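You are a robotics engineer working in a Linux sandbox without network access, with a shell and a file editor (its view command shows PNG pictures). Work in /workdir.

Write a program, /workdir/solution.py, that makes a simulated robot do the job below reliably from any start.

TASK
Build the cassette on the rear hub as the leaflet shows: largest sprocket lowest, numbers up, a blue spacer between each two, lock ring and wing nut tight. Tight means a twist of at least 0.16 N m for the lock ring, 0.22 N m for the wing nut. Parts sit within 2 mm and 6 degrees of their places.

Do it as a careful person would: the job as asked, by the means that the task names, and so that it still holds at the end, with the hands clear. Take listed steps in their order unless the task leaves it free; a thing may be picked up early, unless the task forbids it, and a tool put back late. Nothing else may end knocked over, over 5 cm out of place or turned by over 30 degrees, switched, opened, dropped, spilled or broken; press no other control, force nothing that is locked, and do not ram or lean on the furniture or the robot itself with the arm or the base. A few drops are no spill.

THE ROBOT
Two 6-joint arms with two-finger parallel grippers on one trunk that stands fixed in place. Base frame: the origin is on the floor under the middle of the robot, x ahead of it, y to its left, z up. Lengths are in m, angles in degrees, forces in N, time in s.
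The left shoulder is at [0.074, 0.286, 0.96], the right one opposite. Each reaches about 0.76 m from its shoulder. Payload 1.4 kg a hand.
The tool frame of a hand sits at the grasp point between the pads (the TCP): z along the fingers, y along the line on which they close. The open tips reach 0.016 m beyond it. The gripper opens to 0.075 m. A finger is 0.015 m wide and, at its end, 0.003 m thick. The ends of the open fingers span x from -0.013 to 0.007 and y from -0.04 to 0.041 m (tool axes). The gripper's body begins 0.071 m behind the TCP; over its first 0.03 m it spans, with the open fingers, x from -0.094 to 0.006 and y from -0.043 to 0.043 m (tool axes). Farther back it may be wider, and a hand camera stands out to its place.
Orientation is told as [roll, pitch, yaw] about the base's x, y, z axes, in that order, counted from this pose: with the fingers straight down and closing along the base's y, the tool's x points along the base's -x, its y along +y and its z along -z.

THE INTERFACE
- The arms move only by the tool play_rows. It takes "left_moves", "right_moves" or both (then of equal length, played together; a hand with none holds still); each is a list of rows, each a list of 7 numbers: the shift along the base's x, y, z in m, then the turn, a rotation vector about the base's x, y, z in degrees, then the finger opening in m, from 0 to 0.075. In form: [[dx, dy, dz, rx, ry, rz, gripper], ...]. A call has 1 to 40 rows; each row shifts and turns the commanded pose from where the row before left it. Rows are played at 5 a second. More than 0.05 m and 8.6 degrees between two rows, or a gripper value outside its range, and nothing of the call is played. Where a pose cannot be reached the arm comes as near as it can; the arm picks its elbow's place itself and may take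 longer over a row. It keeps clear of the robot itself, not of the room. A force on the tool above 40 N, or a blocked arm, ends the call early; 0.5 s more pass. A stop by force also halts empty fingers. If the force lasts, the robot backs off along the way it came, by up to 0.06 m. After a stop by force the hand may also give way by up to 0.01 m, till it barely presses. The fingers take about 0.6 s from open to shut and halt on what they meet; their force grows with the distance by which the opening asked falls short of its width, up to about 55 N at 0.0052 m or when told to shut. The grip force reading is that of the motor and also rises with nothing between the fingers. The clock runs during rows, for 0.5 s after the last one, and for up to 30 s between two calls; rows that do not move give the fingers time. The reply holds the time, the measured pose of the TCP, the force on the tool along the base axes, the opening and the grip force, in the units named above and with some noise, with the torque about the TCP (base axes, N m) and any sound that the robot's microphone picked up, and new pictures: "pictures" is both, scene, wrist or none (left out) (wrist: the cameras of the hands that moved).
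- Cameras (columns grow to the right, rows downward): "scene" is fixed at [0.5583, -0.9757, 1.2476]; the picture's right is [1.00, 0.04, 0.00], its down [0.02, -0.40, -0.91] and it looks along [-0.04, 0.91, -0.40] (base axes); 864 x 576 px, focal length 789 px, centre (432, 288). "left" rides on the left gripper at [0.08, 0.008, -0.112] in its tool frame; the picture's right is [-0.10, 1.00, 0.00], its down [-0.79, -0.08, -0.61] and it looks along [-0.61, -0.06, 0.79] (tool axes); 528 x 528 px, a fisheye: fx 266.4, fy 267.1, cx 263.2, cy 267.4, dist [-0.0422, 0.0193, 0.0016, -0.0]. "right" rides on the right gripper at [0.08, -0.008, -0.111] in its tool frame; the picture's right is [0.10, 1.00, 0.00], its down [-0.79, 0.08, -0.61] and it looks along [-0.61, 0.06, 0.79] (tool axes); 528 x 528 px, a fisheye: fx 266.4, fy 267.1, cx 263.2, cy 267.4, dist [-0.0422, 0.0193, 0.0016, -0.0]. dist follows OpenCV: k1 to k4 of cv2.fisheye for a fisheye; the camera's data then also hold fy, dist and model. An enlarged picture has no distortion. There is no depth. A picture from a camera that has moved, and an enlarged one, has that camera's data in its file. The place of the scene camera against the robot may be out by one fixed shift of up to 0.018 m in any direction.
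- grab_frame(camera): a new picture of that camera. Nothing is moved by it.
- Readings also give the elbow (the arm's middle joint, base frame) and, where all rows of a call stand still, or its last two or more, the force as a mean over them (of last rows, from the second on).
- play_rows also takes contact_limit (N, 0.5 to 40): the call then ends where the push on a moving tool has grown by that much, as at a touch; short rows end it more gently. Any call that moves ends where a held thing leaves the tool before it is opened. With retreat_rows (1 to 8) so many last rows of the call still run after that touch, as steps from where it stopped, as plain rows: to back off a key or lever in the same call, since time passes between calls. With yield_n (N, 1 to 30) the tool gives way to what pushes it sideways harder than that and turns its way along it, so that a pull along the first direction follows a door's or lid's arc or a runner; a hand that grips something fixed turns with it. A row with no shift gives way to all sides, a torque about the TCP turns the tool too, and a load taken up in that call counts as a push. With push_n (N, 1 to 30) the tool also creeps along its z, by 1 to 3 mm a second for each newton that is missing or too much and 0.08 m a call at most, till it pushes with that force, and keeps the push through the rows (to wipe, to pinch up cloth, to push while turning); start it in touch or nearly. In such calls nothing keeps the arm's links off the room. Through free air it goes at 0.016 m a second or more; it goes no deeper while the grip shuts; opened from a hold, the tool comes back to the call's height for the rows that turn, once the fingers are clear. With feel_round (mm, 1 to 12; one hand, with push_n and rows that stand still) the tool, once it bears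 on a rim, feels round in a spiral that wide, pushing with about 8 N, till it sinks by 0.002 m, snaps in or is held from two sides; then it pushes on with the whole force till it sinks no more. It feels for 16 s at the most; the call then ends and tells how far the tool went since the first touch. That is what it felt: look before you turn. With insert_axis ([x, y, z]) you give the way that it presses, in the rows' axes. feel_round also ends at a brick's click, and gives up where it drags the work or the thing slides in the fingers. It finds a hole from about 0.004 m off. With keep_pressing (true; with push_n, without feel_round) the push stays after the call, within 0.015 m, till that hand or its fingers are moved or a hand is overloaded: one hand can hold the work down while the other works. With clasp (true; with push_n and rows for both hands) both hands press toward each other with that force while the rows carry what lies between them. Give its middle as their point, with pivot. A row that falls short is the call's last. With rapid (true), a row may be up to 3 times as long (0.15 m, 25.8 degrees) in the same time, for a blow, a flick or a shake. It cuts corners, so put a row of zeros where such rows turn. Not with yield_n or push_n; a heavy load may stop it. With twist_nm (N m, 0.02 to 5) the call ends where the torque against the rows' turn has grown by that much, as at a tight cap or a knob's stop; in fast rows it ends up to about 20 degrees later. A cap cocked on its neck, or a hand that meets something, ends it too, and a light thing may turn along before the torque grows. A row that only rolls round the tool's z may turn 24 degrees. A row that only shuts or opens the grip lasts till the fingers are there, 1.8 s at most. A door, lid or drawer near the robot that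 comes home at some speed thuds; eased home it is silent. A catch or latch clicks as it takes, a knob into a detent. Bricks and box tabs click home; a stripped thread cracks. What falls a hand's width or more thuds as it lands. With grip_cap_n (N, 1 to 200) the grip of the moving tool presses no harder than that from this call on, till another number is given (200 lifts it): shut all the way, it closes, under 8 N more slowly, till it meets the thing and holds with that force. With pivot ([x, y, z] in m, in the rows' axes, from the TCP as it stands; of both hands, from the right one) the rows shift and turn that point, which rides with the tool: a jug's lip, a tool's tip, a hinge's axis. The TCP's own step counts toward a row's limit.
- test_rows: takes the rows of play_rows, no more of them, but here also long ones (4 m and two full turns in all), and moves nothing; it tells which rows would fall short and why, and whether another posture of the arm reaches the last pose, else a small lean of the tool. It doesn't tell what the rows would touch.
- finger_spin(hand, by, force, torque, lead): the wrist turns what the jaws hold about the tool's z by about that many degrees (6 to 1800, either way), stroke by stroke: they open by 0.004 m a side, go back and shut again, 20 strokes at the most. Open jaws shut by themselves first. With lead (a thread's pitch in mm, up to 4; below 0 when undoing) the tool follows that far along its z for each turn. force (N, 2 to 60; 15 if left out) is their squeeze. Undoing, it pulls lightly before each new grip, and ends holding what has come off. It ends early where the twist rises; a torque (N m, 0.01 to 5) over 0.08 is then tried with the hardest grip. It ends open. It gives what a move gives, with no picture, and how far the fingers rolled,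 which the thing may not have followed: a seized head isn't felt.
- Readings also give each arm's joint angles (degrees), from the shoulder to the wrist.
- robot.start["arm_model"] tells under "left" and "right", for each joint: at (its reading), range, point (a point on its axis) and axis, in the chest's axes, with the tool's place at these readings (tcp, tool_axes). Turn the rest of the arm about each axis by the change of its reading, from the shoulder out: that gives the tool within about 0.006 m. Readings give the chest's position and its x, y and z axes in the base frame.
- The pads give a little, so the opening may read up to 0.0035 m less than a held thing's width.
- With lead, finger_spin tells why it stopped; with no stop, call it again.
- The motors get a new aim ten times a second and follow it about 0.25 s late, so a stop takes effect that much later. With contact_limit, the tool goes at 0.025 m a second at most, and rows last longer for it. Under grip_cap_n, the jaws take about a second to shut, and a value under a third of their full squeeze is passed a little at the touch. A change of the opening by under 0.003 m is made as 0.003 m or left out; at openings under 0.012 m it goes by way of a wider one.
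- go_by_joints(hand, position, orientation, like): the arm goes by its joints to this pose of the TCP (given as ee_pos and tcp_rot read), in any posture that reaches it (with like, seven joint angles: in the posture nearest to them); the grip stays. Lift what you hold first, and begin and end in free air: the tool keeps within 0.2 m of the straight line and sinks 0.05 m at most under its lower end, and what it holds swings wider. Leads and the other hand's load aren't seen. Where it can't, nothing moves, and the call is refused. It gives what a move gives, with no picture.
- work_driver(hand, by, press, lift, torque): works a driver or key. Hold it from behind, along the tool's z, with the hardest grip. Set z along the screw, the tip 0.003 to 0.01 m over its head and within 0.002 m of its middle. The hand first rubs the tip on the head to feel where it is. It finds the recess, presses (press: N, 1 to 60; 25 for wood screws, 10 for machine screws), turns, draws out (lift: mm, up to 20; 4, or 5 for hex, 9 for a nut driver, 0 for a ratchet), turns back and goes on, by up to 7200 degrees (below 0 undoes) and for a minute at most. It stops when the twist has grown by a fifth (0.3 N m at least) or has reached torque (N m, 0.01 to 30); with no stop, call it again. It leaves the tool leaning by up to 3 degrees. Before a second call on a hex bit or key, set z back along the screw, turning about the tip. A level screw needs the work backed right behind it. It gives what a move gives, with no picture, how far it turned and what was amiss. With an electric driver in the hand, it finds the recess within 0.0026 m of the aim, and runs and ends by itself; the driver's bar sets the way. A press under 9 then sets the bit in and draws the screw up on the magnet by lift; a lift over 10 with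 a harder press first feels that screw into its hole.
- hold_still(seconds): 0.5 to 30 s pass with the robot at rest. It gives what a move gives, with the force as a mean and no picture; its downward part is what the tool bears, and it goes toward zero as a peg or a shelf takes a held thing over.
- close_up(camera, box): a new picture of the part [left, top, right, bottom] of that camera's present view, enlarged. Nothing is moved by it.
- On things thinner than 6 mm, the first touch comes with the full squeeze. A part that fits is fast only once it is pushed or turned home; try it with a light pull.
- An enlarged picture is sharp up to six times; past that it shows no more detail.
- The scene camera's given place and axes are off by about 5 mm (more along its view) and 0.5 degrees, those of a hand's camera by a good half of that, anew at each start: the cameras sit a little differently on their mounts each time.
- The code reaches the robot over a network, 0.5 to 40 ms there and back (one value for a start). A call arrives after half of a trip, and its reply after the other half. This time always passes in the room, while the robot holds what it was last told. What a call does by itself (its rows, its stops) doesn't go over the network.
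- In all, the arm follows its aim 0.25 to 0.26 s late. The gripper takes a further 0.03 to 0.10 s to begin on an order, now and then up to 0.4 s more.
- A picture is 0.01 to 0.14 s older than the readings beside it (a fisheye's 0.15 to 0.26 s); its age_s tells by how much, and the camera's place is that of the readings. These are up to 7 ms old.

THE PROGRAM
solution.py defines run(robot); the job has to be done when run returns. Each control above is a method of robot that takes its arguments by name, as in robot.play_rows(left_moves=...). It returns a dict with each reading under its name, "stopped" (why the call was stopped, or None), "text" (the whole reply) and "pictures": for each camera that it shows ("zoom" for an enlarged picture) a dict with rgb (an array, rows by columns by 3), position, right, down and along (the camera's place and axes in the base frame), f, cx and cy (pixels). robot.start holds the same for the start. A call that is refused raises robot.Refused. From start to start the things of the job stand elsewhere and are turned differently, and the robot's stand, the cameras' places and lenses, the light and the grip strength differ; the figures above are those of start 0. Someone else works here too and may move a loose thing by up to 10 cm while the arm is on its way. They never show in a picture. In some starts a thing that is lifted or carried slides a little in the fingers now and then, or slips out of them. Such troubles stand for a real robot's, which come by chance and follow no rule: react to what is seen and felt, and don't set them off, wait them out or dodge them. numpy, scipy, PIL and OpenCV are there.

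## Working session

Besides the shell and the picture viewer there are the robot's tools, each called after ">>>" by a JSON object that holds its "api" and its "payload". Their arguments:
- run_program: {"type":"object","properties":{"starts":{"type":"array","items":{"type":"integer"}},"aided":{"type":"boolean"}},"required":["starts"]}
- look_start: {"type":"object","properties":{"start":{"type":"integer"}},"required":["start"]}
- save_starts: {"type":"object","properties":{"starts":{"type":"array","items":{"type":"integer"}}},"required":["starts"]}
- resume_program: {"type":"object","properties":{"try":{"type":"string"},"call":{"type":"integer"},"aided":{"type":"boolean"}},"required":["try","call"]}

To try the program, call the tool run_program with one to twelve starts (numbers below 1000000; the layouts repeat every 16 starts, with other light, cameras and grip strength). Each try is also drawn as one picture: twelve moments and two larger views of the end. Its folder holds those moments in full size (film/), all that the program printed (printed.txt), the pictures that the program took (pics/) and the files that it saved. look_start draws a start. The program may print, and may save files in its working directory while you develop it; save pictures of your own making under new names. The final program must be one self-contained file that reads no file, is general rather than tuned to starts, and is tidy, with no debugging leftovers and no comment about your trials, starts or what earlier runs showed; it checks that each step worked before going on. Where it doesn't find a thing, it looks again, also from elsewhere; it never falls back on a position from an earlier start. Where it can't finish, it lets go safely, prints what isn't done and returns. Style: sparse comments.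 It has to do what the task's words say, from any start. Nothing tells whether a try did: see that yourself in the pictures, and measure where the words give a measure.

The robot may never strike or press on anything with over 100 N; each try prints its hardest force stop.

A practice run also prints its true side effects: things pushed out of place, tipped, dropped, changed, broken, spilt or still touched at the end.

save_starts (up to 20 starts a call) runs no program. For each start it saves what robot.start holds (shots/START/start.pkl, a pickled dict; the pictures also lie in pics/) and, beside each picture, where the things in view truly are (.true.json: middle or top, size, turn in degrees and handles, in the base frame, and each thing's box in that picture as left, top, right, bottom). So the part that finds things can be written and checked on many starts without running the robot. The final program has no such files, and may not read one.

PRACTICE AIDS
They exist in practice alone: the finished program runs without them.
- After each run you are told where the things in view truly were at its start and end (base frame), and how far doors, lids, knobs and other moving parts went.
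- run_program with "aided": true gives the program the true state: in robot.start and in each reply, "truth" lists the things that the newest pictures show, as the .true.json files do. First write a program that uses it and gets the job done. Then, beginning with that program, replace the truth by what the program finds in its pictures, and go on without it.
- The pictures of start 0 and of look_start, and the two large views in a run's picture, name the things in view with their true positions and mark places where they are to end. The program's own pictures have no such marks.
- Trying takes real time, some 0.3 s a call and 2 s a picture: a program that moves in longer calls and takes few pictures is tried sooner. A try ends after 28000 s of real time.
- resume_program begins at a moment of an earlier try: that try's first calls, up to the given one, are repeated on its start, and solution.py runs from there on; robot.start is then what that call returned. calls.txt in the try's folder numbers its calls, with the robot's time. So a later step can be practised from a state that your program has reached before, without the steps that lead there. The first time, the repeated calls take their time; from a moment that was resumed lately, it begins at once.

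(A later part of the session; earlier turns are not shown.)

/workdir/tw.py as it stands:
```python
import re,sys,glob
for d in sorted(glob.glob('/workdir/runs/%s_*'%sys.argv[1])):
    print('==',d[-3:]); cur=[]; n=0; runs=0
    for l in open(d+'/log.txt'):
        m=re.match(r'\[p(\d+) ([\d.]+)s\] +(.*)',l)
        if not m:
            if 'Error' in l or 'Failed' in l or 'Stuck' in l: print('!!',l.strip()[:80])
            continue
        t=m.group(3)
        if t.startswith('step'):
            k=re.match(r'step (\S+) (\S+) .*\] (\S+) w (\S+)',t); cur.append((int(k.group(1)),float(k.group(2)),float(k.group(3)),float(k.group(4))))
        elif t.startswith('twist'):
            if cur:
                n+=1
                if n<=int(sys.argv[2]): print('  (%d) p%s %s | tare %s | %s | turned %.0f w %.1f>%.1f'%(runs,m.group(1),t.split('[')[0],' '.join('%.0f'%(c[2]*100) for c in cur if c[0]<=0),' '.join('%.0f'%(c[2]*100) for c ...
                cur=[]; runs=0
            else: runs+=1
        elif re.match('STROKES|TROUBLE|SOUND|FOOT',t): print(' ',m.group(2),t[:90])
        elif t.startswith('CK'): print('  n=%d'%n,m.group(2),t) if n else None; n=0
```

```bash
cd /workdir; grep RESULT runs/051_*/log.txt; timeout 100 python3 s2.py 051 | head -120
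```

```text
runs/051_start496/log.txt:[p390 2622.7s] RESULT 20
runs/051_start497/log.txt:[p375 2446.5s] RESULT 20
runs/051_start500/log.txt:[p368 2116.1s] RESULT 20
runs/051_start501/log.txt:[p348 2180.9s] RESULT 20
runs/051_start502/log.txt:[p405 2478.9s] RESULT 20
runs/051_start503/log.txt:[p346 1997.2s] RESULT 20
runs/051_start504/log.txt:[p352 2141.8s] RESULT 20
runs/051_start505/log.txt:[p395 2367.4s] RESULT 20
runs/051_start506/log.txt:[p376 2359.0s] RESULT 20
runs/051_start508/log.txt:[p379 2422.1s] RESULT 20
runs/051_start509/log.txt:[p364 2370.9s] RESULT 20
runs/051_start511/log.txt:[p343 2090.3s] RESULT 20
496 l40 S S l40 S m m m m S r44 S l40 S S l44 S l44 S S r44 S r44 S S r44 S r44 S S r44 S r44 S r44 S r44 S r44 m S r44 m S r44 m S r64 m m S l44 m S r75 m m S 
  RESULT 20
497 l36 S S l36 S S l36 S l36 S m m m S r48 S l36 S S l40 S r48 S S l36 S r48 S S r48 S r48 S r48 S r48 S r48 S r48 S l40 S r64 m S l36 S r40 S 
  RESULT 20
500 l28 S S l28 S S l16 S l28 S S l16 S l28 S S l16 S l28 S S l32 S r48 S S l20 S r48 S l36 S l16 S l20 m S r48 m m S l16 <moved> l16 <gone> l28 <gone> l28 S l24 m S l16 S l36 S 
  RESULT 20
501 l28 S S l28 S S l24 S l28 S S l36 S l28 S S l32 S l28 S S l16 S r48 S S l24 S r48 S l16 S l16 m S l16 S r48 S l16 S r64 S l16 S r75 <that side of the wing nut rest> r78 S 
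  RESULT 20
502 l36 S S l36 S <the 32-tooth sprocket is caugh> S S l36 S l36 S S l36 S l36 S <the 24-tooth sprocket is caugh> S S l44 S r52 S <the 21-tooth sprocket is caugh> S S l52 S r40 S S l52 S r40 S l56 S l44 S l36 m S l36 S r52 S l48 m S l36 S l36 S l36 m S l52 m S 
  RESULT 20
503 l28 S S l28 S S l16 S l28 S S l20 S l28 S S l16 S l28 S S l32 S r40 S S l36 S r40 S l20 S l16 S l16 S r40 S l16 S l20 S l16 S r75 <that side of the wing nut rest> r75 S 
  RESULT 20
504 l28 S S l28 S S l16 S l28 S S l24 S l28 S S l16 m S l28 S S l36 S r48 S m m m S l36 S r48 S l16 S l16 S l24 S r48 m S l16 S l24 S l16 S r75 <that side of the wing nut rest> r75 S 
  RESULT 20
505 l28 <LOST> l28 S S l28 S S l24 S l28 S S l24 S l28 S S l24 S r44 S S l40 S r44 S S l40 S r48 S r48 <row 1 steps farther than a row> S l16 S l24 S r48 S r44 S l28 S l44 S l24 m S r40 S 
  RESULT 20
506 l36 S S l36 S S l36 S l36 S S l36 S l36 S S l40 S r48 S S r48 S r48 S S r48 S r48 S r48 S l40 S r48 S r48 S l40 S r44 S l36 m S r40 m S 
  RESULT 20
508 l36 S S l36 S m m m m S l36 S l36 S S l36 S l36 S S l40 S r48 S S r48 S r48 S S r48 S r48 S r48 S l40 S r48 S r48 S l40 <gone> r44 S r64 S l36 S r40 S 
  RESULT 20
509 l28 S S l28 S S l28 S l28 S S l28 S l28 S m S l36 S r40 S S r40 S r40 S S r40 S r40 S r40 S r40 S r40 S r40 S l36 S r40 S l28 S r36 m S 
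  RESULT 20
511 l28 S S l28 S S l16 S l28 S S l16 S l28 S <the 24-tooth sprocket is caugh> S S l24 S l32 S S l16 S r32 S S l32 S l52 S l36 S l16 m S l28 S l48 S l16 S l20 m S l16 S l36 m m m S 
  RESULT 20
```

```bash
cd /workdir; timeout 100 python3 tw.py 051 4 | cut -c1-220 | head -150
```

```text
== 496
  1605.0 STROKES left 45 100
  (15) p323 twist 2 of 65 True 0.43  | tare -15 6 4 6 | 37 64 | turned 2 w 51.1>51.1
  n=1 1871.2 CK 1456 p17
  2127.9 STROKES left 45 100
  2587.3 STROKES right 40 80
  (24) p389 twist 20 of 34 True 0.45  | tare -7 2 15 8 | 14 16 19 26 23 36 35 36 43 37 69 | turned 21 w 48.1>48.1
  n=1 2622.7 CK 1903 p20
== 497
  1492.1 STROKES left 45 120
  (2) p300 twist 53 of 75 False 0.00  | tare -14 4 4 3 | 7 16 17 7 8 9 9 11 14 2 10 16 8 6 3 16 12 7 11 6 18 13 12 20 10 13 7 | turned 54 w 38.5>38.4
  (10) p312 twist 23 of 75 True 0.39  | tare -11 14 9 6 | 25 27 19 14 2 3 30 39 26 32 26 39 60 | turned 23 w 39.5>38.1
  n=2 1768.1 CK 1401 p17
  1976.9 STROKES left 40 110
  2419.9 STROKES left 45 120
  (25) p374 twist 9 of 116 True 0.64  | tare -11 17 6 19 | 36 35 71 32 73 80 | turned 9 w 47.8>47.8
  n=1 2446.5 CK 1812 p20
== 500
  1294.8 TROUBLE the lock ring has moved
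  1301.2 TROUBLE the lock ring is not where it was
  1333.4 TROUBLE the lock ring is not where it was
  1409.9 STROKES left 10 190
  (8) p317 twist 11 of 110 True 0.52  | tare -9 5 5 8 | 27 32 30 33 37 33 47 71 | turned 12 w 39.6>39.6
  n=1 1605.3 CK 1303 p17
  1773.5 STROKES left 10 190
  (13) p367 twist 12 of 75 True 0.43  | tare -3 8 8 3 | 27 33 36 37 43 48 38 59 | turned 13 w 47.9>47.9
  n=1 2116.1 CK 1599 p20
== 501
  1346.0 STROKES left 10 190
  (2) p286 twist 53 of 110 False 0.00  | tare -9 6 6 8 | 6 7 9 9 11 10 11 5 10 7 3 8 9 9 3 7 3 6 10 10 12 12 10 4 12 8 7 | turned 54 w 38.0>38.0
  (6) p294 twist 8 of 110 True 0.48  | tare -8 2 4 3 | 27 31 32 33 40 66 | turned 9 w 39.7>39.7
  n=2 1603.6 CK 1294 p17
  1722.5 TROUBLE that side of the wing nut rests on the bench
  1782.8 STROKES left 10 190
  (13) p343 twist 26 of 160 True 0.00  | tare -5 3 5 6 | 32 23 18 23 28 32 21 30 36 53 39 32 -1 | turned 26 w 47.8>0.0
  (0) p345 twist 17 of 151 True 0.00  | tare -5 3 6 7 | 21 34 30 22 33 37 41 -19 | turned 17 w 47.8>31.3
  (0) p347 twist 13 of 154 True 0.36  | tare -4 11 3 1 | 22 27 21 32 47 22 41 41 | turned 13 w 47.8>47.6
  n=3 2180.9 CK 1649 p20
== 502
  257.7 TROUBLE the 32-tooth sprocket is caught on the freehub
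  261.6 FOOT 0.92 [-0.04 -1.6  -0.  ] yaw 0.1 tilt [0.   0.02]
  626.9 TROUBLE the 24-tooth sprocket is caught on the freehub
  630.8 FOOT 0.88 [ 0.34 -0.28  0.  ] yaw 0.3 tilt [0.   0.01]
  869.4 TROUBLE the 21-tooth sprocket is caught on the freehub
  873.3 FOOT 0.92 [0.45 2.77 0.  ] yaw 0.0 tilt [0.01 0.01]
  1623.2 STROKES left 45 130
  1836.4 STROKES left 25 50
  (11) p340 twist 15 of 40 True 0.46  | tare -10 6 5 6 | 22 31 27 27 32 34 35 36 69 | turned 15 w 38.3>38.0
  n=1 1864.4 CK 1492 p17
  2054.9 STROKES left 35 100
  (25) p404 twist 12 of 39 True 0.43  | tare -12 6 3 8 | 18 19 26 25 52 38 62 | turned 13 w 47.9>47.9
  n=1 2478.9 CK 1870 p20
== 503
  1274.3 STROKES left 10 190
  (8) p291 twist 14 of 110 True 0.46  | tare -9 3 4 6 | 27 36 26 27 33 34 33 30 73 | turned 14 w 39.4>39.4
  n=1 1476.2 CK 1207 p17
  1573.2 TROUBLE that side of the wing nut rests on the bench
  1671.6 STROKES left 10 190
  (13) p345 twist 19 of 164 True 0.42  | tare -14 6 4 2 | 15 24 29 28 43 36 32 40 30 40 57 | turned 19 w 47.9>47.5
  n=1 1997.2 CK 1534 p20
== 504
  1402.5 STROKES left 10 190
  (8) p298 twist 15 of 110 True 0.37  | tare -3 8 6 6 | 28 26 24 35 29 34 37 34 51 | turned 16 w 38.1>37.9
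  n=1 1619.0 CK 1287 p17
  1714.1 TROUBLE that side of the wing nut rests on the bench
  1819.3 STROKES left 10 190
  (13) p351 twist 11 of 174 True 0.47  | tare -8 -1 9 7 | 16 30 31 47 42 55 52 | turned 11 w 48.0>48.0
  n=1 2141.8 CK 1605 p20
== 505
  90.9 TROUBLE stopped in row 9 (left hand): the held thing left the tool; the commanded pose is 
  97.3 FOOT 0.84 [0.52 0.61 0.  ] yaw -0.1 tilt [-0.04  0.01]
  1210.4 TROUBLE row 1 steps farther than a row can; nothing moved
  1226.0 FOOT 0.71 [ 0.73  0.06 -0.  ] yaw 0.4 tilt [0.02 0.01]
  1513.2 STROKES left 15 170
  (9) p330 twist 12 of 100 True 0.38  | tare -9 -2 2 8 | 33 32 37 38 39 38 26 61 | turned 12 w 39.5>39.5
  n=1 1724.1 CK 1414 p17
  1898.6 STROKES left 15 130
  2335.0 STROKES left 20 150
  (25) p394 twist 12 of 138 True 0.43  | tare -16 9 3 6 | 28 29 40 34 41 38 57 46 | turned 13 w 47.9>47.9
  n=1 2367.4 CK 1811 p20
== 506
  1381.0 STROKES left 40 120
  (13) p305 twist 19 of 75 True 0.41  | tare -11 15 12 2 | 13 21 31 24 28 34 39 27 37 47 56 | turned 19 w 38.4>38.0
  n=1 1636.9 CK 1320 p17
  1829.5 STROKES left 35 100
  2182.9 STROKES right 45 70
  (19) p365 twist 36 of 38 False 0.00  | tare -9 6 -4 7 | 4 7 8 8 11 12 7 3 12 6 17 9 2 13 16 10 10 20 | turned 36 w 48.1>48.1
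  2220.6 STROKES left 35 100
  2334.3 STROKES left 50 130
  (6) p375 twist 12 of 126 True 0.56  | tare -17 17 14 20 | 28 29 28 32 44 61 84 | turned 13 w 47.8>47.8
  n=2 2359.0 CK 1763 p20
== 508
  1391.0 TROUBLE the lock ring is not where it was
  1478.4 STROKES left 40 120
  (13) p317 twist 9 of 75 True 0.54  | tare -14 7 5 8 | 23 31 37 36 36 89 | turned 9 w 39.1>39.1
  n=1 1763.8 CK 1377 p17
  1946.4 STROKES left 35 100
  2385.5 STROKES right 45 70
  (25) p378 twist 15 of 37 True 0.45  | tare -11 6 7 6 | 27 37 33 46 38 42 47 47 59 | turned 16 w 47.9>47.9
  n=1 2422.1 CK 1777 p20
== 509
  1448.8 STROKES left 35 150
  (11) p301 twist 15 of 90 True 0.49  | tare -8 2 6 9 | 24 24 29 37 40 32 27 32 78 | turned 16 w 39.3>39.1
  n=1 1703.2 CK 1339 p17
  1892.2 STROKES left 25 120
  2337.2 STROKES left 45 150
  (25) p363 twist 20 of 144 True 0.43  | tare 1 18 -2 -6 | 12 17 21 23 54 28 17 37 28 60 40 | turned 20 w 47.9>47.9
  n=1 2370.9 CK 1743 p20
== 511
  548.8 TROUBLE the 24-tooth sprocket is caught on the freehub
  552.8 FOOT 0.79 [ 2.33  1.51 -0.  ] yaw -0.9 tilt [-0.01 -0.  ]
  1313.2 STROKES left 10 190
  (8) p286 twist 24 of 110 True 0.44  | tare -7 9 3 9 | 21 27 37 33 32 31 28 46 5 14 22 33 47 56 | turned 25 w 39.5>38.0
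  n=1 1525.1 CK 1250 p17
  1730.8 STROKES left 10 190
  (13) p342 twist 7 of 94 True 0.42  | tare -11 1 3 4 | 21 30 34 38 57 | turned 7 w 47.8>47.8
  n=1 2090.3 CK 1573 p20
```

```bash
cd /workdir; grep -n -B25 -A6 "row 1 steps" runs/051_start505/log.txt | cut -c1-220; ls runs/051_start505; grep -h SOUND runs/051_*/log.txt | cut -c1-200 | awk '{$1="";$2="";print}' | sort | uniq -c | sort -rn | head
```

```text
424-[p255 1162.5s]   eye 0.71 0.57 [ -0.68  -0.09 -11.93] yaw 40.4 tilt [-0.19  0.22] hub [0.14 0.33 0.  ] [ 1.6  0.4 -0.2]
425-[p255 1162.5s] SEAT 16-tooth sprocket [-0.29  0.29 -0.05] yaw 40.4 tilt [-0.19  0.22]
426-[p255 1162.5s] CK 1020 p12
427-[p255 1162.5s] ===== spacer right lean 48 yaw 120 slant 0
428-[p257 1172.1s] close 0.74 [-0.44  0.54  0.12] yaw -0.0 tilt [ 0.06 -0.01]
429-[p257 1174.8s]       settle 0 [-0.21 -1.79 -3.27 -0.42  0.18 -0.01]
430-[p257 1176.8s]       settle 1 [-0.41 -2.59 -0.27 -0.08  0.16 -0.13]
431-[p257 1178.7s]       settle 2 [ 0.49  0.21 -0.47  0.07  0.09  0.02]
432-[p258 1179.4s] close 0.73 [ 0.54 -1.99 -0.24] yaw -0.0 tilt [-0.01  0.  ]
433-[p258 1181.4s]       settle 0 [ 0.62 -0.01  0.1  -0.1  -0.15  0.09]
434-[p259 1182.1s] close 0.73 [ 0.05  0.31 -0.15] yaw 0.0 tilt [0.03 0.03]
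435-[p259 1184.3s]   sank True [-1.52 -0.8   0.71 -0.11  0.59 -0.07]
436-[p260 1185.0s]   down 0.73 [ 0.6  -0.24 -1.22]
437-[p260 1187.0s]   w 40.2 of 42.0
438-[p261 1189.2s]   held 0.91 [-0.2  -0.54 -0.13] yaw -0.0 tilt [0.03 0.04] w 40.2 corner [-0.6  -0.39 -2.44]
439-[p262 1197.1s]   held 0.87 [ 0.27  0.03 -0.08] yaw 0.0 tilt [-0.03 -0.03] w 40.2 corner [-0.87 -0.42 -2.36]
440-[p262 1197.1s]   site 0.58 [-0.6  -0.29  0.23] yaw -0.0 tilt [ 0.28 -0.09]
441-[p262 1197.1s]     at [ 4.14  1.14 42.49] yaw 119.5 tilt [-0.44 -0.16] [-2.  -2.9 -0.6]
442-[p263 1200.6s]   held 0.89 [-0.04  0.02  0.01] yaw -0.0 tilt [0.02 0.04] w 40.2 corner [-0.83 -0.44 -2.37]
443-[p263 1200.6s]   site 0.48 [-0.38  0.38 -0.24] yaw -0.1 tilt [-0.21 -0.11]
444-[p263 1200.6s]     at [ 2.58 -0.27 12.22] yaw 119.8 tilt [0.   0.17] [-1.  -0.2  0.6]
445-[p263 1204.8s]       settle 0 [ 0.89  0.5   0.46  0.09 -0.32  0.04]
446-[p264 1210.4s]   held 0.78 [-0.32  0.06  1.04] yaw 0.1 tilt [  3.15 -13.36] w 40.0 corner [-1.28 -0.68 -3.17]
447-[p264 1210.4s]   site 0.43 [ 0.46 -0.09  0.03] yaw -0.0 tilt [-0.  0.]
448-[p264 1210.4s]     at [ 0.65 -0.6  -4.41] yaw 119.9 tilt [10.21  9.39] [1.7 0.3 1.5]
449:[p264 1210.4s] TROUBLE row 1 steps farther than a row can; nothing moved
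450-[p265 1226.0s] FOOT 0.71 [ 0.73  0.06 -0.  ] yaw 0.4 tilt [0.02 0.01]
451-[p266 1227.6s]   eye 0.35 0.51 [ 5.24  4.22 -9.06] yaw 119.7 tilt [-2.27  6.77] hub [ 0.21  0.15 -0.  ] [ 1.7 -0.8  0. ]
452-[p267 1227.6s]   eye 0.42 0.54 [-4.5  -3.21 -1.89] yaw 119.5 tilt [11.57 -3.9 ] hub [ 0.19  0.05 -0.  ] [ 1.7 -0.8  0. ]
453-[p268 1227.6s]   eye 0.89 0.53 [ 0.33 -0.1  -4.95] yaw 119.7 tilt [10.85 10.13] hub [ 0.15 -0.01 -0.  ] [ 1.7 -0.8  0. ]
454-[p268 1227.6s] SEAT spacer [ 0.21 -0.22  5.76] yaw 119.7 tilt [10.85 10.13]
455-[p268 1227.6s] ===== spacer left lean 16 yaw 60 slant 0
calls.txt
ck_1020_p12.pkl
ck_1121_p13.pkl
ck_1165_p14.pkl
ck_1211_p15.pkl
ck_1262_p16.pkl
ck_1414_p17.pkl
ck_1461_p18.pkl
ck_1511_p19.pkl
ck_1811_p20.pkl
ck_263_p1.pkl
ck_362_p2.pkl
ck_413_p3.pkl
ck_503_p4.pkl
ck_553_p5.pkl
ck_639_p6.pkl
ck_684_p7.pkl
ck_774_p8.pkl
ck_822_p9.pkl
ck_84_p0.pkl
ck_914_p10.pkl
ck_964_p11.pkl
film
film.png
log.txt
pics
printed.txt
rec.pkl
solution.py
```

```bash
cd /workdir; cat src/d_arm.py; cat final.sh; wc -l src/*.py
```

```text
# ---------------------------------------------------------------- an arm and its camera

OPEN = 0.075
ZEROED = inverse(0 * Z, Pose([0.35, 0, -0.2], DOWN))[0]


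def between(a, b, t):
    return Pose(a.p + t * (b.p - a.p), rot(t * rotvec(b.R @ a.R.T)) @ a.R)


def step(a, b):
    return np.r_[b.p - a.p, rotvec(b.R @ a.R.T)]


class Arm:
    """Poses are those of the TCP, corrected by how far the wrist's joints stand from their readings."""

    def __init__(self, robot, name):
        start = robot.start
        self.robot, self.name, self.lens = robot, name, start["pictures"][name]
        self.base = start["chest position"] + np.array([0.06, 0.3 * SIDE[name], 0]) @ start["chest axes"]
        self.offset, self.zero, self.tilt_info, self.tilt_sum = np.zeros(6), np.zeros(3), np.zeros((3, 3)), np.zeros(3)
        self.note(start)
        self.opening, self.still, self.aim, self.load = min(self.width, OPEN), True, self.read, np.zeros((0, 3))
        self.mount = self.given_mount = self.read.inv @ camera_pose(self.lens)
        self.mount_score = 0.3

    def note(self, reply):
        roll, pitch, yaw = reply[self.name + "_tcp_rot"]
        self.read = Pose(reply[self.name + "_ee_pos"], rot(Z * yaw) @ rot(Y * pitch) @ rot(X * roll) @ DOWN)
        self.width, self.stopped = reply[self.name + "_width"], reply["stopped"]
        self.force, self.torque = (np.array(reply[f"{self.name}_wrist_{k}"]) for k in ("force", "torque"))

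    def joints(self, pose):
        return inverse(self.base, pose)[0]

    def reach(self, pose):
        return inverse(self.base, pose, self.offset)

    def reachable(self, pose):
        """The pose, leant as little as it takes for the arm to get there."""
        axis = heading(azimuth(pose.p - self.base) - 90)
        leant = (pose.turned(sense * angle * axis) for angle in np.arange(0, 45, 0.5) for sense in (1, -1))
        return next((other for other in leant if self.reach(other)[1] > 1.5), pose)

    def corrected(self, pose, sign=1):
        """The true pose for a reading, or with sign -1 the reading for a true pose."""
        pose = pose.shifted(self.zero * (sign < 0))
        q = self.joints(pose)
        pose = forward(self.base, q + sign * self.offset)[0] @ forward(self.base, q)[0].inv @ pose
        return pose.shifted(-self.zero * (sign > 0))

    @property
    def pose(self):
        return self.corrected(self.read)

    @property
    def target(self):
        """Where it was last sent: where it would be if nothing held it back."""
        return self.corrected(self.aim)

    def play(self, rows, **options):
        rows, self.still = [[*map(float, row), float(self.opening)] for row in rows], False
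        for k in range(0, len(rows), 40):
            try:
                self.note(self.robot.play_rows(**{self.name + "_moves": rows[k:k + 40]}, **options))
            except self.robot.Refused as refusal:
                self.stopped = str(refusal)
            if self.stopped:
                self.aim = self.read
                if "twist_nm" not in options and "grip_cap_n" not in options:
                    raise Failed(self.stopped)
                return False
        return True

    def follow(self, path, pace=1.0, **options):
        """Goes along close-lying poses, gently at both ends."""
        path = [self.aim] + [self.corrected(self.reachable(pose), -1) for pose in path]
        self.aim = path[-1]
        steps = np.array([step(a, b) for a, b in zip(path, path[1:])])
        cost = np.maximum(np.linalg.norm(steps[:, :3], axis=1) / 0.032, np.linalg.norm(steps[:, 3:], axis=1) / 5.5)
        run = np.r_[0, np.cumsum(cost / pace + 1e-9)]
        t = np.linspace(0, 1, int(np.ceil(run[-1])) + 1)
        at = np.interp(run[-1] * (t - 0.4 * sin(360 * t) / (2 * np.pi)), run, np.arange(len(path)))
        poses = [between(path[int(k)], path[min(int(k) + 1, len(path) - 1)], k % 1) for k in at]
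        return self.play([step(a, b) for a, b in zip(poses, poses[1:])], **options)

    def glide(self, goal, pace=0.5, **options):
        return self.follow([goal], pace, **options)

    def trace(self, path, **options):
        """Takes one row for each pose."""
        path = [self.aim] + [self.corrected(self.reachable(pose), -1) for pose in path]
        self.aim = path[-1]
        return self.play([step(a, b) for a, b in zip(path, path[1:])], **options)

    def strayed(self, distance, angle):
        miss = step(self.read, self.aim)
        return norm(miss[:3]) > distance or norm(miss[3:]) > angle

    def rest_aim(self):
        """Rows that fall short, or a push, leave the arm elsewhere than it was sent."""
        if self.strayed(8 * MM, 4):
            self.rest()
            self.aim = self.read

    def rest(self):
        for _ in range(4):
            if self.still:
                return
            before = self.read
            self.play(np.zeros((1, 6)))
            self.still = norm(self.read.p - before.p) < 0.25 * MM

    def settle(self, goal, across=1.5 * MM, along=2.0 * MM, tries=5, patience=2):
        """Makes up for sag; each try begins with a small hop, which frees the joints."""
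        goal = self.reachable(goal)
        if norm(goal.p - self.target.p) > 5 * MM or norm(step(self.target, goal)[3:]) > 3:
            self.glide(goal)
        if self.strayed(0.03, 8):
            log('STRAYED', step(self.read, self.aim) * [1000, 1000, 1000, 1, 1, 1], last_text())
            self.rest_aim()
            self.glide(goal)
        self.aim = self.corrected(goal, -1)
        q = self.joints(self.aim)
        hop = self.joints(self.aim.shifted(5 * MM * Z)) - q
        hop = np.where(abs(hop) < 0.6, np.copysign([0.3, 0.3, 0.6, 0.6, 0.6, 0.6], hop), hop)
        path = [forward(self.base, q + share * hop)[0] for share in (0, 1, 1, 0.6, 0.3, 0.1, 0, 0)]
        rows = np.array([step(a, b) for a, b in zip(path, path[1:])])
        added, far = np.zeros(6), np.inf
        for k in range(tries + 1):
            miss = step(self.read, self.aim)
            if norm(miss[:2]) < across and abs(miss[2]) < along and norm(miss[3:]) < 0.8:
                return True
            if self.strayed(0.03, 8):
                raise Failed(f"the {self.name} arm is held up")
            if k >= patience and norm(miss[:3]) > max(3.5 * MM, 0.75 * far):  # something holds it back
                self.play([-added / 2] * 2)
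                break
            if k < tries:
                far, miss = norm(miss[:3]), miss * (0.6 if k else 0.9)
                added += miss
                self.play(rows + np.eye(len(rows))[:, :1] * miss)
                log('      settle', k, step(self.read, self.aim) * [1000, 1000, 1000, 1, 1, 1])
        return False

    def sink(self, depth):
        """Goes down in small steps; tells whether it got that deep without coming to stand on something."""
        goal, lag = self.read.p[2] - depth, self.read.p[2] - self.aim.p[2]
        while self.read.p[2] > goal + 0.5 * MM:
            if self.read.p[2] - self.aim.p[2] > lag + 10 * MM:
                self.trace([self.target.shifted(5 * MM * Z)])
                return False
            self.trace([self.target.shifted(-Z * np.clip(self.read.p[2] - goal, 1.2 * MM, 2.5 * MM))])
        self.trace([self.target.shifted(1.5 * MM * Z)])  # or it creeps on
        return True

    def grip(self, opening, force=200):
        self.opening = float(np.clip(opening, 0, OPEN))
        for _ in range(2):
            if self.play(np.zeros((2, 6)), grip_cap_n=force):
                return

    def release(self, opening):
        self.grip(opening)
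        self.load = np.zeros((0, 3))

    def withdraw(self, height, pace):
        """Goes up by a height, square to the line on which the fingers close."""
        across = self.target.R[:, 1]
        way = Z - across * across[2]
        self.glide(self.target.shifted(way * height / max(way[2], 0.5)), pace)

    def view(self, picture):
        self.read = camera_pose(picture) @ self.given_mount.inv
        return View(picture, self.pose @ self.mount)

    def close_up(self, points, margin):
        """An enlarged picture of these points with a margin round them."""
        self.rest()
        wide, points = View(self.lens, self.pose @ self.mount), np.atleast_2d(points)
        px, middle = wide.project(points), (points.min(0) + points.max(0)) / 2
        half = max(44, np.ptp(px, axis=0).max() / 2 + margin / wide.pixel_size(middle))
        half = int(np.clip(half * (unit(middle - wide.pose.p) @ wide.pose.R[:, 2]), 25, 130))
        middle = np.clip(np.rint((px.min(0) + px.max(0)) / 2), half, np.array(wide.rgb.shape[1::-1]) - half)
        box = [int(v) for v in (*(middle - half), *(middle + half))]
        return self.view(self.robot.close_up(camera=self.name, box=box)["pictures"]["zoom"])

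    def blind(self):
        """What its hand hides."""
        return hand_shape(self.width), self.pose

    def calibrate(self):
        """Finds out from the fingertips how the camera sits on the hand."""
        self.grip(0.04)
        view = self.close_up(self.pose @ np.array([[0.005, 0.024, 0.008], [0.005, -0.024, 0.008]]), 0.01)
        shape, pose = self.blind()
        guesses = [pose.shifted(unit(pose.p - view.pose.p) * depth * MM) for depth in range(-18, 11, 2)]
        fit = max((Fit([view], shape, pose, [0.005] * 3 + [0.02] * 3, spans=(5, 3, 2, 2), start=start)
                   for _, start in search(view, shape, guesses, 0.01)), key=lambda fit: fit.score)
        if fit.score > self.mount_score:
            self.mount, self.mount_score = fit.pose.inv @ view.pose, fit.score
        self.grip(OPEN)

    def learn_tilt(self, thing, doubt):
        """Takes a thing seen from the present pose as level, to within so many degrees."""
        q, pose = self.joints(self.pose), self.pose
        axes = np.array([rotvec(forward(self.base, q + d)[0].R @ pose.R.T) for d in np.eye(6)[3:]]).T[:2]
        turn = rotvec(swing(thing.R[:, 2], Z))[:2] + axes @ self.offset[3:]
        self.tilt_info = 0.85 * self.tilt_info + axes.T @ axes / doubt ** 2
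        self.tilt_sum = 0.85 * self.tilt_sum + axes.T @ turn / doubt ** 2
        self.offset[3:] = np.linalg.solve(self.tilt_info + np.eye(3) / 2.0 ** 2, self.tilt_sum)
        self.zero = forward(self.base, ZEROED + self.offset)[0].p - forward(self.base, ZEROED)[0].p
        return self.pose @ pose.inv @ thing
#!/bin/sh
# final.sh : build the clean solution.py
cd /workdir; cat src/[a-x]_*.py | grep -vE '^\s*log\(' > final.py
python3 - <<'P'
import ast,re
s=open('/workdir/final.py').read(); t=ast.parse(s)
print('lines',s.count('\n'),'longest',max(map(len,s.split('\n'))),'leftovers',re.findall(r'(?<![\w.])(?:log|brief|record|open)\(',s))
for f in ast.walk(t):
    if isinstance(f,ast.FunctionDef):
        st={n.id for n in ast.walk(f) if isinstance(n,ast.Name) and isinstance(n.ctx,ast.Store)}|{a.arg for a in f.args.args}
        ld={n.id for n in ast.walk(f) if isinstance(n,ast.Name) and isinstance(n.ctx,ast.Load)}
        u=st-ld-{'_','self'}
        if u: print('unused in',f.name,u)
names={n.name for n in ast.walk(t) if isinstance(n,(ast.FunctionDef,ast.ClassDef))}|{n.id for a in t.body if isinstance(a,ast.Assign) for x in a.targets for n in ast.walk(x) if isinstance(n,ast.Name)}|{n.attr for n in ast.walk(t) if isinstance(n,ast.Attribute) and isinstance(n.ctx,ast.Store)}
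used={n.id for n in ast.walk(t) if isinstance(n,ast.Name) and isinstance(n.ctx,ast.Load)}|{n.attr for n in ast.walk(t) if isinstance(n,ast.Attribute) and isinstance(n.ctx,ast.Load)}
print('never used',sorted(n for n in names-used if not n.startswith('__')))
P
[ "$1" = go ] && cp final.py solution.py; true
   165 src/a_kin.py
   335 src/b_vision.py
   233 src/c_parts.py
   216 src/d_arm.py
    79 src/e_room.py
   223 src/f_bench.py
   124 src/g_hold.py
   265 src/h_job.py
   121 src/i_fit.py
   130 src/j_wide.py
   169 src/k_screw.py
   145 src/m_build.py
  2205 total
```

```bash
cd /workdir; cat src/i_fit.py src/j_wide.py src/m_build.py
```

```text
# ---------------------------------------------------------------- putting a part on the hub

def ramp(first, *legs):
    """Rows of numbers that run from one set to the next; a leg ends with its count of rows."""
    rows = [first]
    for *values, count in legs:
        rows += list(np.linspace(rows[-1], values, count + 1)[1:])
    return rows[1:]


class Fitter(Carrier):
    def pushing(self, pose, force):
        """Where to send the tool so that the part, held back at a pose, pushes with a force; both in the hub's frame."""
        return bent(self.arm.base, self.tool_for(pose), self.site.R @ force, self.site @ pose.p)

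    def hook(self, out, tilt, bias):
        """Dips one side of the bore past the mouth, draws it out against the wall there and levels it."""
        def tool(back, height, share, pull, press):
            pose = self.at(self.part.mouth + height * MM).shifted(bias - back * MM * out)
            return self.pushing(pose.turned(share * tilt * np.cross(out, Z)), pull * out - press * Z)

        self.arm.settle(tool(4, 6, 1, 0, 0), 1.2 * MM, 3 * MM, 3)
        self.arm.trace([tool(*row) for row in ramp(
            (4, 5, 1, 0, 0), (4, 0, 1, 0, 0, 2), (4, 0, 1, 0, 2, 3), (0, 0, 1, 0, 2, 3), (0, 0, 1, 2.5, 2, 3),
            (0, -1, 0.4, 2.5, 2, 4), (0, -2, 0, 1.5, 2, 3), (0, -4, 0, 0, 2, 4))])

    def press(self, height):
        """Presses the part down from a height, rocking it a little."""
        self.arm.trace([self.pushing(self.at(height).turned(rock * axis), -force * Z) for force, rock, axis in
                        [(2, 0, X), (3, 0, X)] + [(4, 1.2, axis) for axis in RING] + [(4, 0, X), (2, 0, X)]])

    def slide_on(self, sight, out, begun=False):
        """Gets the held part's bore over the mouth, unless it is there, and lowers it as far as the fingers have room."""
        arm, part, bias = self.arm, self.part, np.zeros(3)
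        under = self.hold.under if self.hold.by_faces else -(self.held.inv @ CORNER)[2]
        lowest = max(part.thread.start if part.thread else part.seat, self.floor(part.radius + MM) + under)
        deep, most = max(part.mouth - 2.5 * MM, lowest + 1.3 * MM), 3.5 if lowest > part.mouth - 4 * MM else 9

        def is_on(pose):
            return norm(pose.p[:2]) < 0.01 and (pose.p[2] < deep and pose.tilt < 5 or pose.p[2] < part.mouth - 5 * MM)

        if not begun:
            arm.glide(self.tool_for(self.at(part.mouth + 0.011)))
            sight()
        for attempt in range(10):
            if attempt or not begun:
                self.hook(out, min(most + 1.5 * (attempt % 2), 7 + 2 * (attempt % 3)), bias)
            found = sight()
            if not is_on(found) and found.p[2] < part.mouth + (0.7 * MM if norm(found.p[:2]) < 1.2 * MM else -MM):
                self.press(found.p[2])
                found = sight()
            if is_on(found) and lowest > part.mouth - 10 * MM and not self.hold.by_faces:  # a hop would lift it off again
                arm.glide(self.pushing(self.at(lowest), -0.5 * Z), 0.3)
                found = sight() if part.thread else found
            elif is_on(found):
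                arm.glide(self.tool_for(self.at(lowest + MM)), 0.3)
                arm.settle(arm.target, 3 * MM, 2 * MM, 3)
            if is_on(found):
                return
            log('  MISS', attempt)
            bias = np.clip(0.7 * bias - 0.5 * found.p * [1, 1, 0], -2.5 * MM, 2.5 * MM)
            arm.glide(self.tool_for(self.at(part.mouth + 8 * MM)), 0.15)
        raise Failed(f"the {part.name} does not go on")

    def set_on(self):
        """Lowers a threaded part level onto its thread."""
        arm, part = self.arm, self.part
        for _ in range(6):
            arm.glide(self.tool_for(self.at(part.mouth + 8 * MM)))
            for _ in range(4):
                if norm(self.sight().p[:2]) < 0.8 * MM:
                    break
                arm.settle(self.tool_for(self.at(part.mouth + 5 * MM)), 0.7 * MM, 2 * MM, 3)
            arm.trace([self.pushing(self.at(part.mouth + height * MM), -press * Z)
                       for height, press in ramp((4, 0), (0, 0, 3), (0, 2.5, 4), (0, 1, 2))])
            found = self.sight()
            if found.p[2] < part.mouth + 1.3 * MM and norm(found.p[:2]) < 1.5 * MM:
                return
            log('  MISS')
        raise Failed(f"the {part.name} does not go on")

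    def put_on(self):
        if self.part.name == "lock ring":
            self.set_on()
        else:
            self.slide_on(self.sight, unit(self.site.R.T @ (self.site.p - self.arm.base) * [1, 1, 0]))

    def let_go(self):
        arm = self.arm
        arm.release(self.hold.opening)
        arm.withdraw(self.tool_for(self.at(ABOVE + 0.01)).p[2] - arm.target.p[2], 0.4)

    def observe(self, guesses, radius, turned=False):
        """The part's fit in the hub's frame, as the left camera sees it from its post, or None."""
        eye, arm, part, stack = self.arms["left"], self.arms["right"], self.part, self.stack()
        arm.rest()
        hub = self.watch()
        view = eye.close_up(hub @ np.vstack([HEAD, guesses[0] @ part.hull]), 0.01)
        hands = [eye.blind(), (hand_shape(arm.width), hub @ self.sites.get("right", self.hub).inv @ arm.pose)]
        guesses, others = [hub @ guess for guess in guesses], [*hands, (stack, hub)]
        toothed = isinstance(part, Sprocket)
        fit = None if turned and toothed else locate([view], part.shape, guesses, radius, (4, 4, 4), others, tries=5)
        if toothed and (turned or fit.score < 0.8):
            starts = [turn for guess in (guesses if turned else [fit.pose]) for turn in part.turned(guess, apart=2.5 * MM)]
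            other = part.find([view], starts, radius, 4, others)
            other.pose = part.nearest(other.pose, guesses[0])
            fit = other if turned or other.score > fit.score + 0.06 else fit
        under = locate([view], stack, [hub], 4 * MM, (0.01, 0.01, 0.3), [*hands, (part.shape, fit.pose)], rise=0.002 * MM)
        log('  eye', '%.2f %.2f' % (fit.score, under.score), brief(under.pose.inv @ fit.pose), 'hub', (hub.inv @ under.pose).p * 1000, arm.force)
        if fit.score < GOOD or not part.has_colour(view, fit.pose):
            return None
        fit.pose = under.pose.inv @ fit.pose
        return fit

    def on_axis(self, pose, arm=None):
        """The pose slid toward the hub's axis along the line of sight from the post or an arm, as far as that may be out."""
        eye, hub = (arm, self.site) if arm else (self.arms["left"], self.hub)
        ray = unit(pose.p - hub.inv @ eye.pose @ eye.mount.p)
        return pose.shifted(ray * np.clip(-(pose.p[:2] @ ray[:2]) / (ray[:2] @ ray[:2]), -4 * MM, 4 * MM))


# ---------------------------------------------------------------- plates wider than the jaws

class Plater(Fitter):
    """A finger in its bore keeps a plate off the freehub, so it is hung there and taken again by its faces."""

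    def hanging(self, turn, tilt=None):
        """The plate as it hangs on the axle or leans on the stack, low side toward a turn in the hub's frame."""
        tilt = tilt or np.degrees(np.arcsin(np.clip(-self.floor(0.03) / (self.part.radius + 9 * MM), 0, sin(47.5))))
        return flat(6 * MM * heading(turn) - 0.13 * MM * tilt * Z, self.yaw).turned(tilt * heading(turn + 90))

    def plan_side(self):
        """The way, in the hub's frame, that the hand which takes the hanging part is to point."""
        arm, part = self.arms["right"], self.part
        ahead = azimuth(self.hub.p - arm.base) - self.hub.yaw
        if not is_wide(part):
            return (ahead + azimuth(self.hub.p - self.arms["left"].base) - self.hub.yaw) / 2
        choices = [([self.hub @ pose @ face_hold(part, turn - self.yaw).tool
                     for pose in (self.hanging(turn), flat(0 * Z, self.yaw))], 0.03, turn)
                   for turn in ahead + np.arange(-20, 51, 5)]
        turn = easiest(arm, Room(self.table, [], []), choices)[1]
        if turn is None:
            raise Failed("the right hand cannot lie level at the hub")
        return turn

    def hang(self):
        arm, side = self.arm, self.plan_side()
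        goal = self.at(self.hold.under + (3 + 12 * sin(self.slant)) * MM).shifted(5.5 * MM * heading(side))
        arm.glide(self.tool_for(goal.shifted(8 * MM * Z)))
        self.sight()
        arm.settle(self.tool_for(goal), 1.2 * MM)
        self.let_go()
        self.slant = 0.0
        return self.hanging(side)

    def follow_plate(self):
        """The pose, in the hub's frame, of the plate that the right hand holds by its faces."""
        self.arm.rest()
        guess = self.site.inv @ self.arm.pose @ self.held
        fit = self.observe([guess], 6 * MM) or self.observe(
            [guess.turned(tilt * axis) for axis in RING for tilt in (0, 3, 6, 9)], 0.012, turned=True)
        if fit is None:
            raise Failed(f"the {self.part.name} is not in the fingers")
        self.held, turn = self.arm.pose.inv @ self.site @ fit.pose, (guess.inv @ fit.pose).yaw
        if abs(turn) > 5:
            self.hold.tool = flat(0 * Z, -turn) @ self.hold.tool
            self.choose_yaw(fit.pose)
        return fit.pose

    def is_engaged(self, pose):
        return pose.p[2] < -2.3 * MM and pose.tilt < 14 and norm(self.on_axis(pose).p[:2]) < 1.5 * MM

    def choose_yaw(self, pose):
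        """Chooses the turn in which the plate is to go on."""
        easy = None if self.is_engaged(pose) else self.onto_hub(self.arm, pose, self.hold)[1]
        self.yaw = easy[0] if easy else pose.yaw - wrap(pose.yaw, SPLINE) * bool(self.part.period)

    def shift_post(self, poses):
        """Moves the left camera's post aside till the right arm has room at these poses."""
        eye, arm = self.arms["left"], self.arms["right"]
        balls = np.vstack([arm_balls(arm.base, arm.joints(pose), arm.width) for pose in poses])
        for _ in range(4):
            aside = self.post.shifted(0.015 * Y)
            if gap_between(arm_balls(eye.base, eye.joints(self.post), OPEN), balls) < 0.025 and eye.reach(aside)[1] > 4:
                self.post = aside
        self.watch()

    def take_by_faces(self, pose):
        arm = self.arm = self.arms["right"]
        part, room = self.part, Room(self.table, [], [])
        holds = [face_hold(part, turn) for turn in range(0, 360, 5)]
        for share in (0.6, -0.3):
            hold = easiest(arm, room, [([self.site @ pose @ h.tool], 0.03, h) for h in holds
                                       if (pose @ h.tool).R[2, 2] < 0.08 - share * sin(pose.tilt)])[1]
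            if hold:
                break
        else:
            raise Failed(f"the {part.name} hangs out of reach")
        self.hold, self.slant = hold, 0.0
        self.choose_yaw(pose)

        def back(distance):
            return self.site @ pose @ hold.tool @ Pose(-distance * Z)

        arm.grip(0.024)
        self.loose = [self.hub @ pose @ part.hull]
        self.shift_post([*map(back, (0.075, 0.035, 0))])
        self.go(arm, back(0.075))
        self.loose = []
        for radius, distance in ((0.015 if "right" in self.sites else 0.03, 0.035), (6 * MM, 0)):
            self.see_site(arm.close_up(self.site @ HEAD, radius + 0.01), radius, self.site @ pose)
            arm.settle(back(distance), 2.5 * MM, 3 * MM)
        arm.grip(0, hold.force)
        log('  w %.1f' % (arm.width * 1000))
        self.held = arm.pose.inv @ self.site @ pose
        arm.load = self.held @ part.hull

    def outward(self):
        """From the plate toward the hand that holds it by its faces."""
        return -unit((self.at(0) @ self.hold.tool).R[:, 2] * [1, 1, 0])

    def level(self):
        """Levels the plate, turns it to the splines and lifts it off the freehub's top; tells if it went on instead."""
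        arm, found = self.arm, self.follow_plate()
        for left in range(int(max(found.tilt / 14, abs((self.at(0).inv @ found).yaw) / 25)) + 1, -1, -1):
            if self.is_engaged(found):
                self.choose_yaw(found)
                arm.glide(self.tool_for(self.at(found.p[2])), 0.3)
                return True
            sent, clear = self.site.inv @ arm.target @ self.held, self.at(0.012).shifted(3 * MM * self.outward())
            if left:
                arm.follow([self.tool_for(between(sent, clear, t / left)) for t in (0.5, 1)], 0.6)
                found = self.follow_plate()
        arm.settle(self.tool_for(clear), 4 * MM, 3 * MM, patience=4)
        if self.follow_plate().p[2] < 2 * MM:
            raise Failed(f"the {self.part.name} is caught on the freehub")
        return False

    def draw_out(self):
        arm = self.arm
        arm.release(self.hold.opening)
        arm.glide(arm.target @ Pose(-0.065 * Z), 0.3)

    def lay_on(self, pose):
        self.take_by_faces(pose)
        begun = self.level()
        self.slide_on(self.follow_plate, self.outward(), begun)
        self.follow_plate()
        self.draw_out()


# ---------------------------------------------------------------- the job

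class Builder(Screwer):
    """delivered: whether the part has been on its way to the hub. expected: its pose there."""

    delivered, expected = False, None

    def fetch(self):
        """Takes the part from where it lies and lets it go on the hub; gives the pose that it should have there."""
        part = self.part
        for self.give in (0, 6 * MM, 14 * MM):
            if self.plan():
                break
            if self.move_within_reach():
                return None
        else:
            self.lose_sight()
            raise Stuck(f"no arm can bring the {part.name} to the hub")
        log('=====', part.name, self.arm.name, 'lean %.0f' % np.degrees(np.arccos(-self.hold.tool.R[2, 2])), 'yaw', self.yaw, 'slant', self.slant)
        self.pick()
        self.delivered = True
        self.bring()
        if is_wide(part) or self.slant:
            return self.hang()
        self.put_on()
        self.let_go()
        return self.at(part.thread.start if part.thread else part.seat)

    def places_to_look(self):
        """Sets of poses that the part may have on the hub, the likeliest first."""
        part = self.part
        if self.expected:
            yield [self.expected]
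        if part.thread:
            yield [turn for z in (part.seat, part.thread.start) for turn in part.turned(flat(z * Z), apart=2.5 * MM)]
        for first, last in ((-50, 50), (50, 180), (180, 310)) if not part.mouth else ():
            side, tilts = self.plan_side(), np.arange(4, min(self.hanging(0).tilt + 13, 53), 5)
            yield [self.hanging(side + turn, tilt) for tilt in tilts[::-1] for turn in np.arange(first, last, 260 / tilt)]
        yield [flat(z * Z, self.yaw).turned(10 * axis) for z in np.linspace(part.seat, part.mouth, 5) for axis in (0 * Z, *RING)]
        if part.radius < 0.015:
            yield [flat(0.015 * way + self.floor(0.015) * Z, self.yaw) for way in RING]
        for tilt in (20, 35, 50) if part.thread else ():
            yield [turn.turned(tilt * axis) for turn in part.turned(self.at(part.mouth - MM), 15, 2.5 * MM)
                   for axis in heading(np.arange(0, 360, 600 / tilt))]

    def is_seated(self, pose):
        return self.on_axis(pose).p[2] < self.part.seat + 1.3 * MM and pose.tilt < 3.5

    def inspect(self):
        """The part's pose in the hub's frame, or None if it is not on the hub."""
        fits = []
        for guesses in self.places_to_look():
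            fit = self.observe(guesses, 7 * MM, turned=True)
            if fit and self.on_axis(fit.pose).p[2] > self.part.seat - 2 * MM:
                fits.append(fit)
                if fit.score > 0.62 or is_wide(self.part) and self.is_seated(fit.pose):
                    break
        return max(fits, key=lambda fit: fit.score).pose if fits else None

    def search_bench(self):
        near, self.last_seen = self.last_seen, None
        self.survey([part for part in self.to_do if part.pose is None], near)

    def advance(self):
        """Takes the next step with the part; tells whether it is in its place."""
        part = self.part
        if part.pose is not None:
            self.expected = self.fetch()
            return False
        found = self.inspect() if self.delivered else None
        if found is None:
            log('NOT ON HUB')
            self.search_bench()
            return False
        centred = self.on_axis(found)
        log('SEAT', part.name, brief(centred.shifted(-part.seat * Z)))
        if part.thread and self.is_on_thread(centred):
            centred = self.screw(flat(centred.p[2] * Z, centred.yaw))
        elif part.thread or not self.is_seated(found):
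            self.expected = found
            if is_wide(part):
                self.lay_on(found)
                self.expected = self.at(part.seat)
            else:
                part.pose = self.hub @ found
            return False
        part.place = flat(part.seat * Z, centred.yaw)
        return True

    def free_hand(self):
        """Lets go of whatever is held, where that does no harm, and draws back."""
        arm = self.arm
        if arm is None:
            return
        arm.rest_aim()
        if len(arm.load):
            self.last_seen = arm.pose.p
        if len(arm.load) and self.hold.by_faces:
            return self.draw_out()
        if len(arm.load) and arm.width > self.hold.width - 8 * MM:
            at = self.site.inv @ arm.pose @ self.held
            if at.p[2] > AXLE_TOP + 5 * MM or norm(at.p[:2]) > 0.02:
                return self.put_down(self.source)
        arm.release(max(arm.opening, self.hold.opening))
        arm.withdraw(ABOVE, 0.3)

    def mount(self, part):
        self.part, self.expected, self.delivered, self.tried, failures, clear = part, None, False, [], 0, True
        for _ in range(30):
            try:
                if not clear:
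                    self.free_hand()
                    if self.delivered:
                        self.check_hub()
                    clear = True
                if self.advance():
                    self.built.append(part)
                    return
            except Failed as trouble:
                log('TROUBLE', trouble)
                failures, clear = failures + trouble.weight, False
                if failures > 11:
                    raise
        raise Failed(f"the {part.name} does not stay in its place")

    def stand_back(self):
        for move in (self.free_hand, *[functools.partial(self.park, arm) for arm in self.arms.values()]):
            try:
                move()
            except Failed as trouble:
                print("Cannot stand back:", trouble)


def run(robot):
    builder = Builder(robot)
    try:
        builder.survey(builder.parts)
        for part in builder.parts:
            builder.mount(part)
        print("The cassette is built.")
    except Exception as trouble:
        print(f"Stopped: {trouble}. Not done:", ", ".join(part.name for part in builder.to_do))
    builder.stand_back()
```

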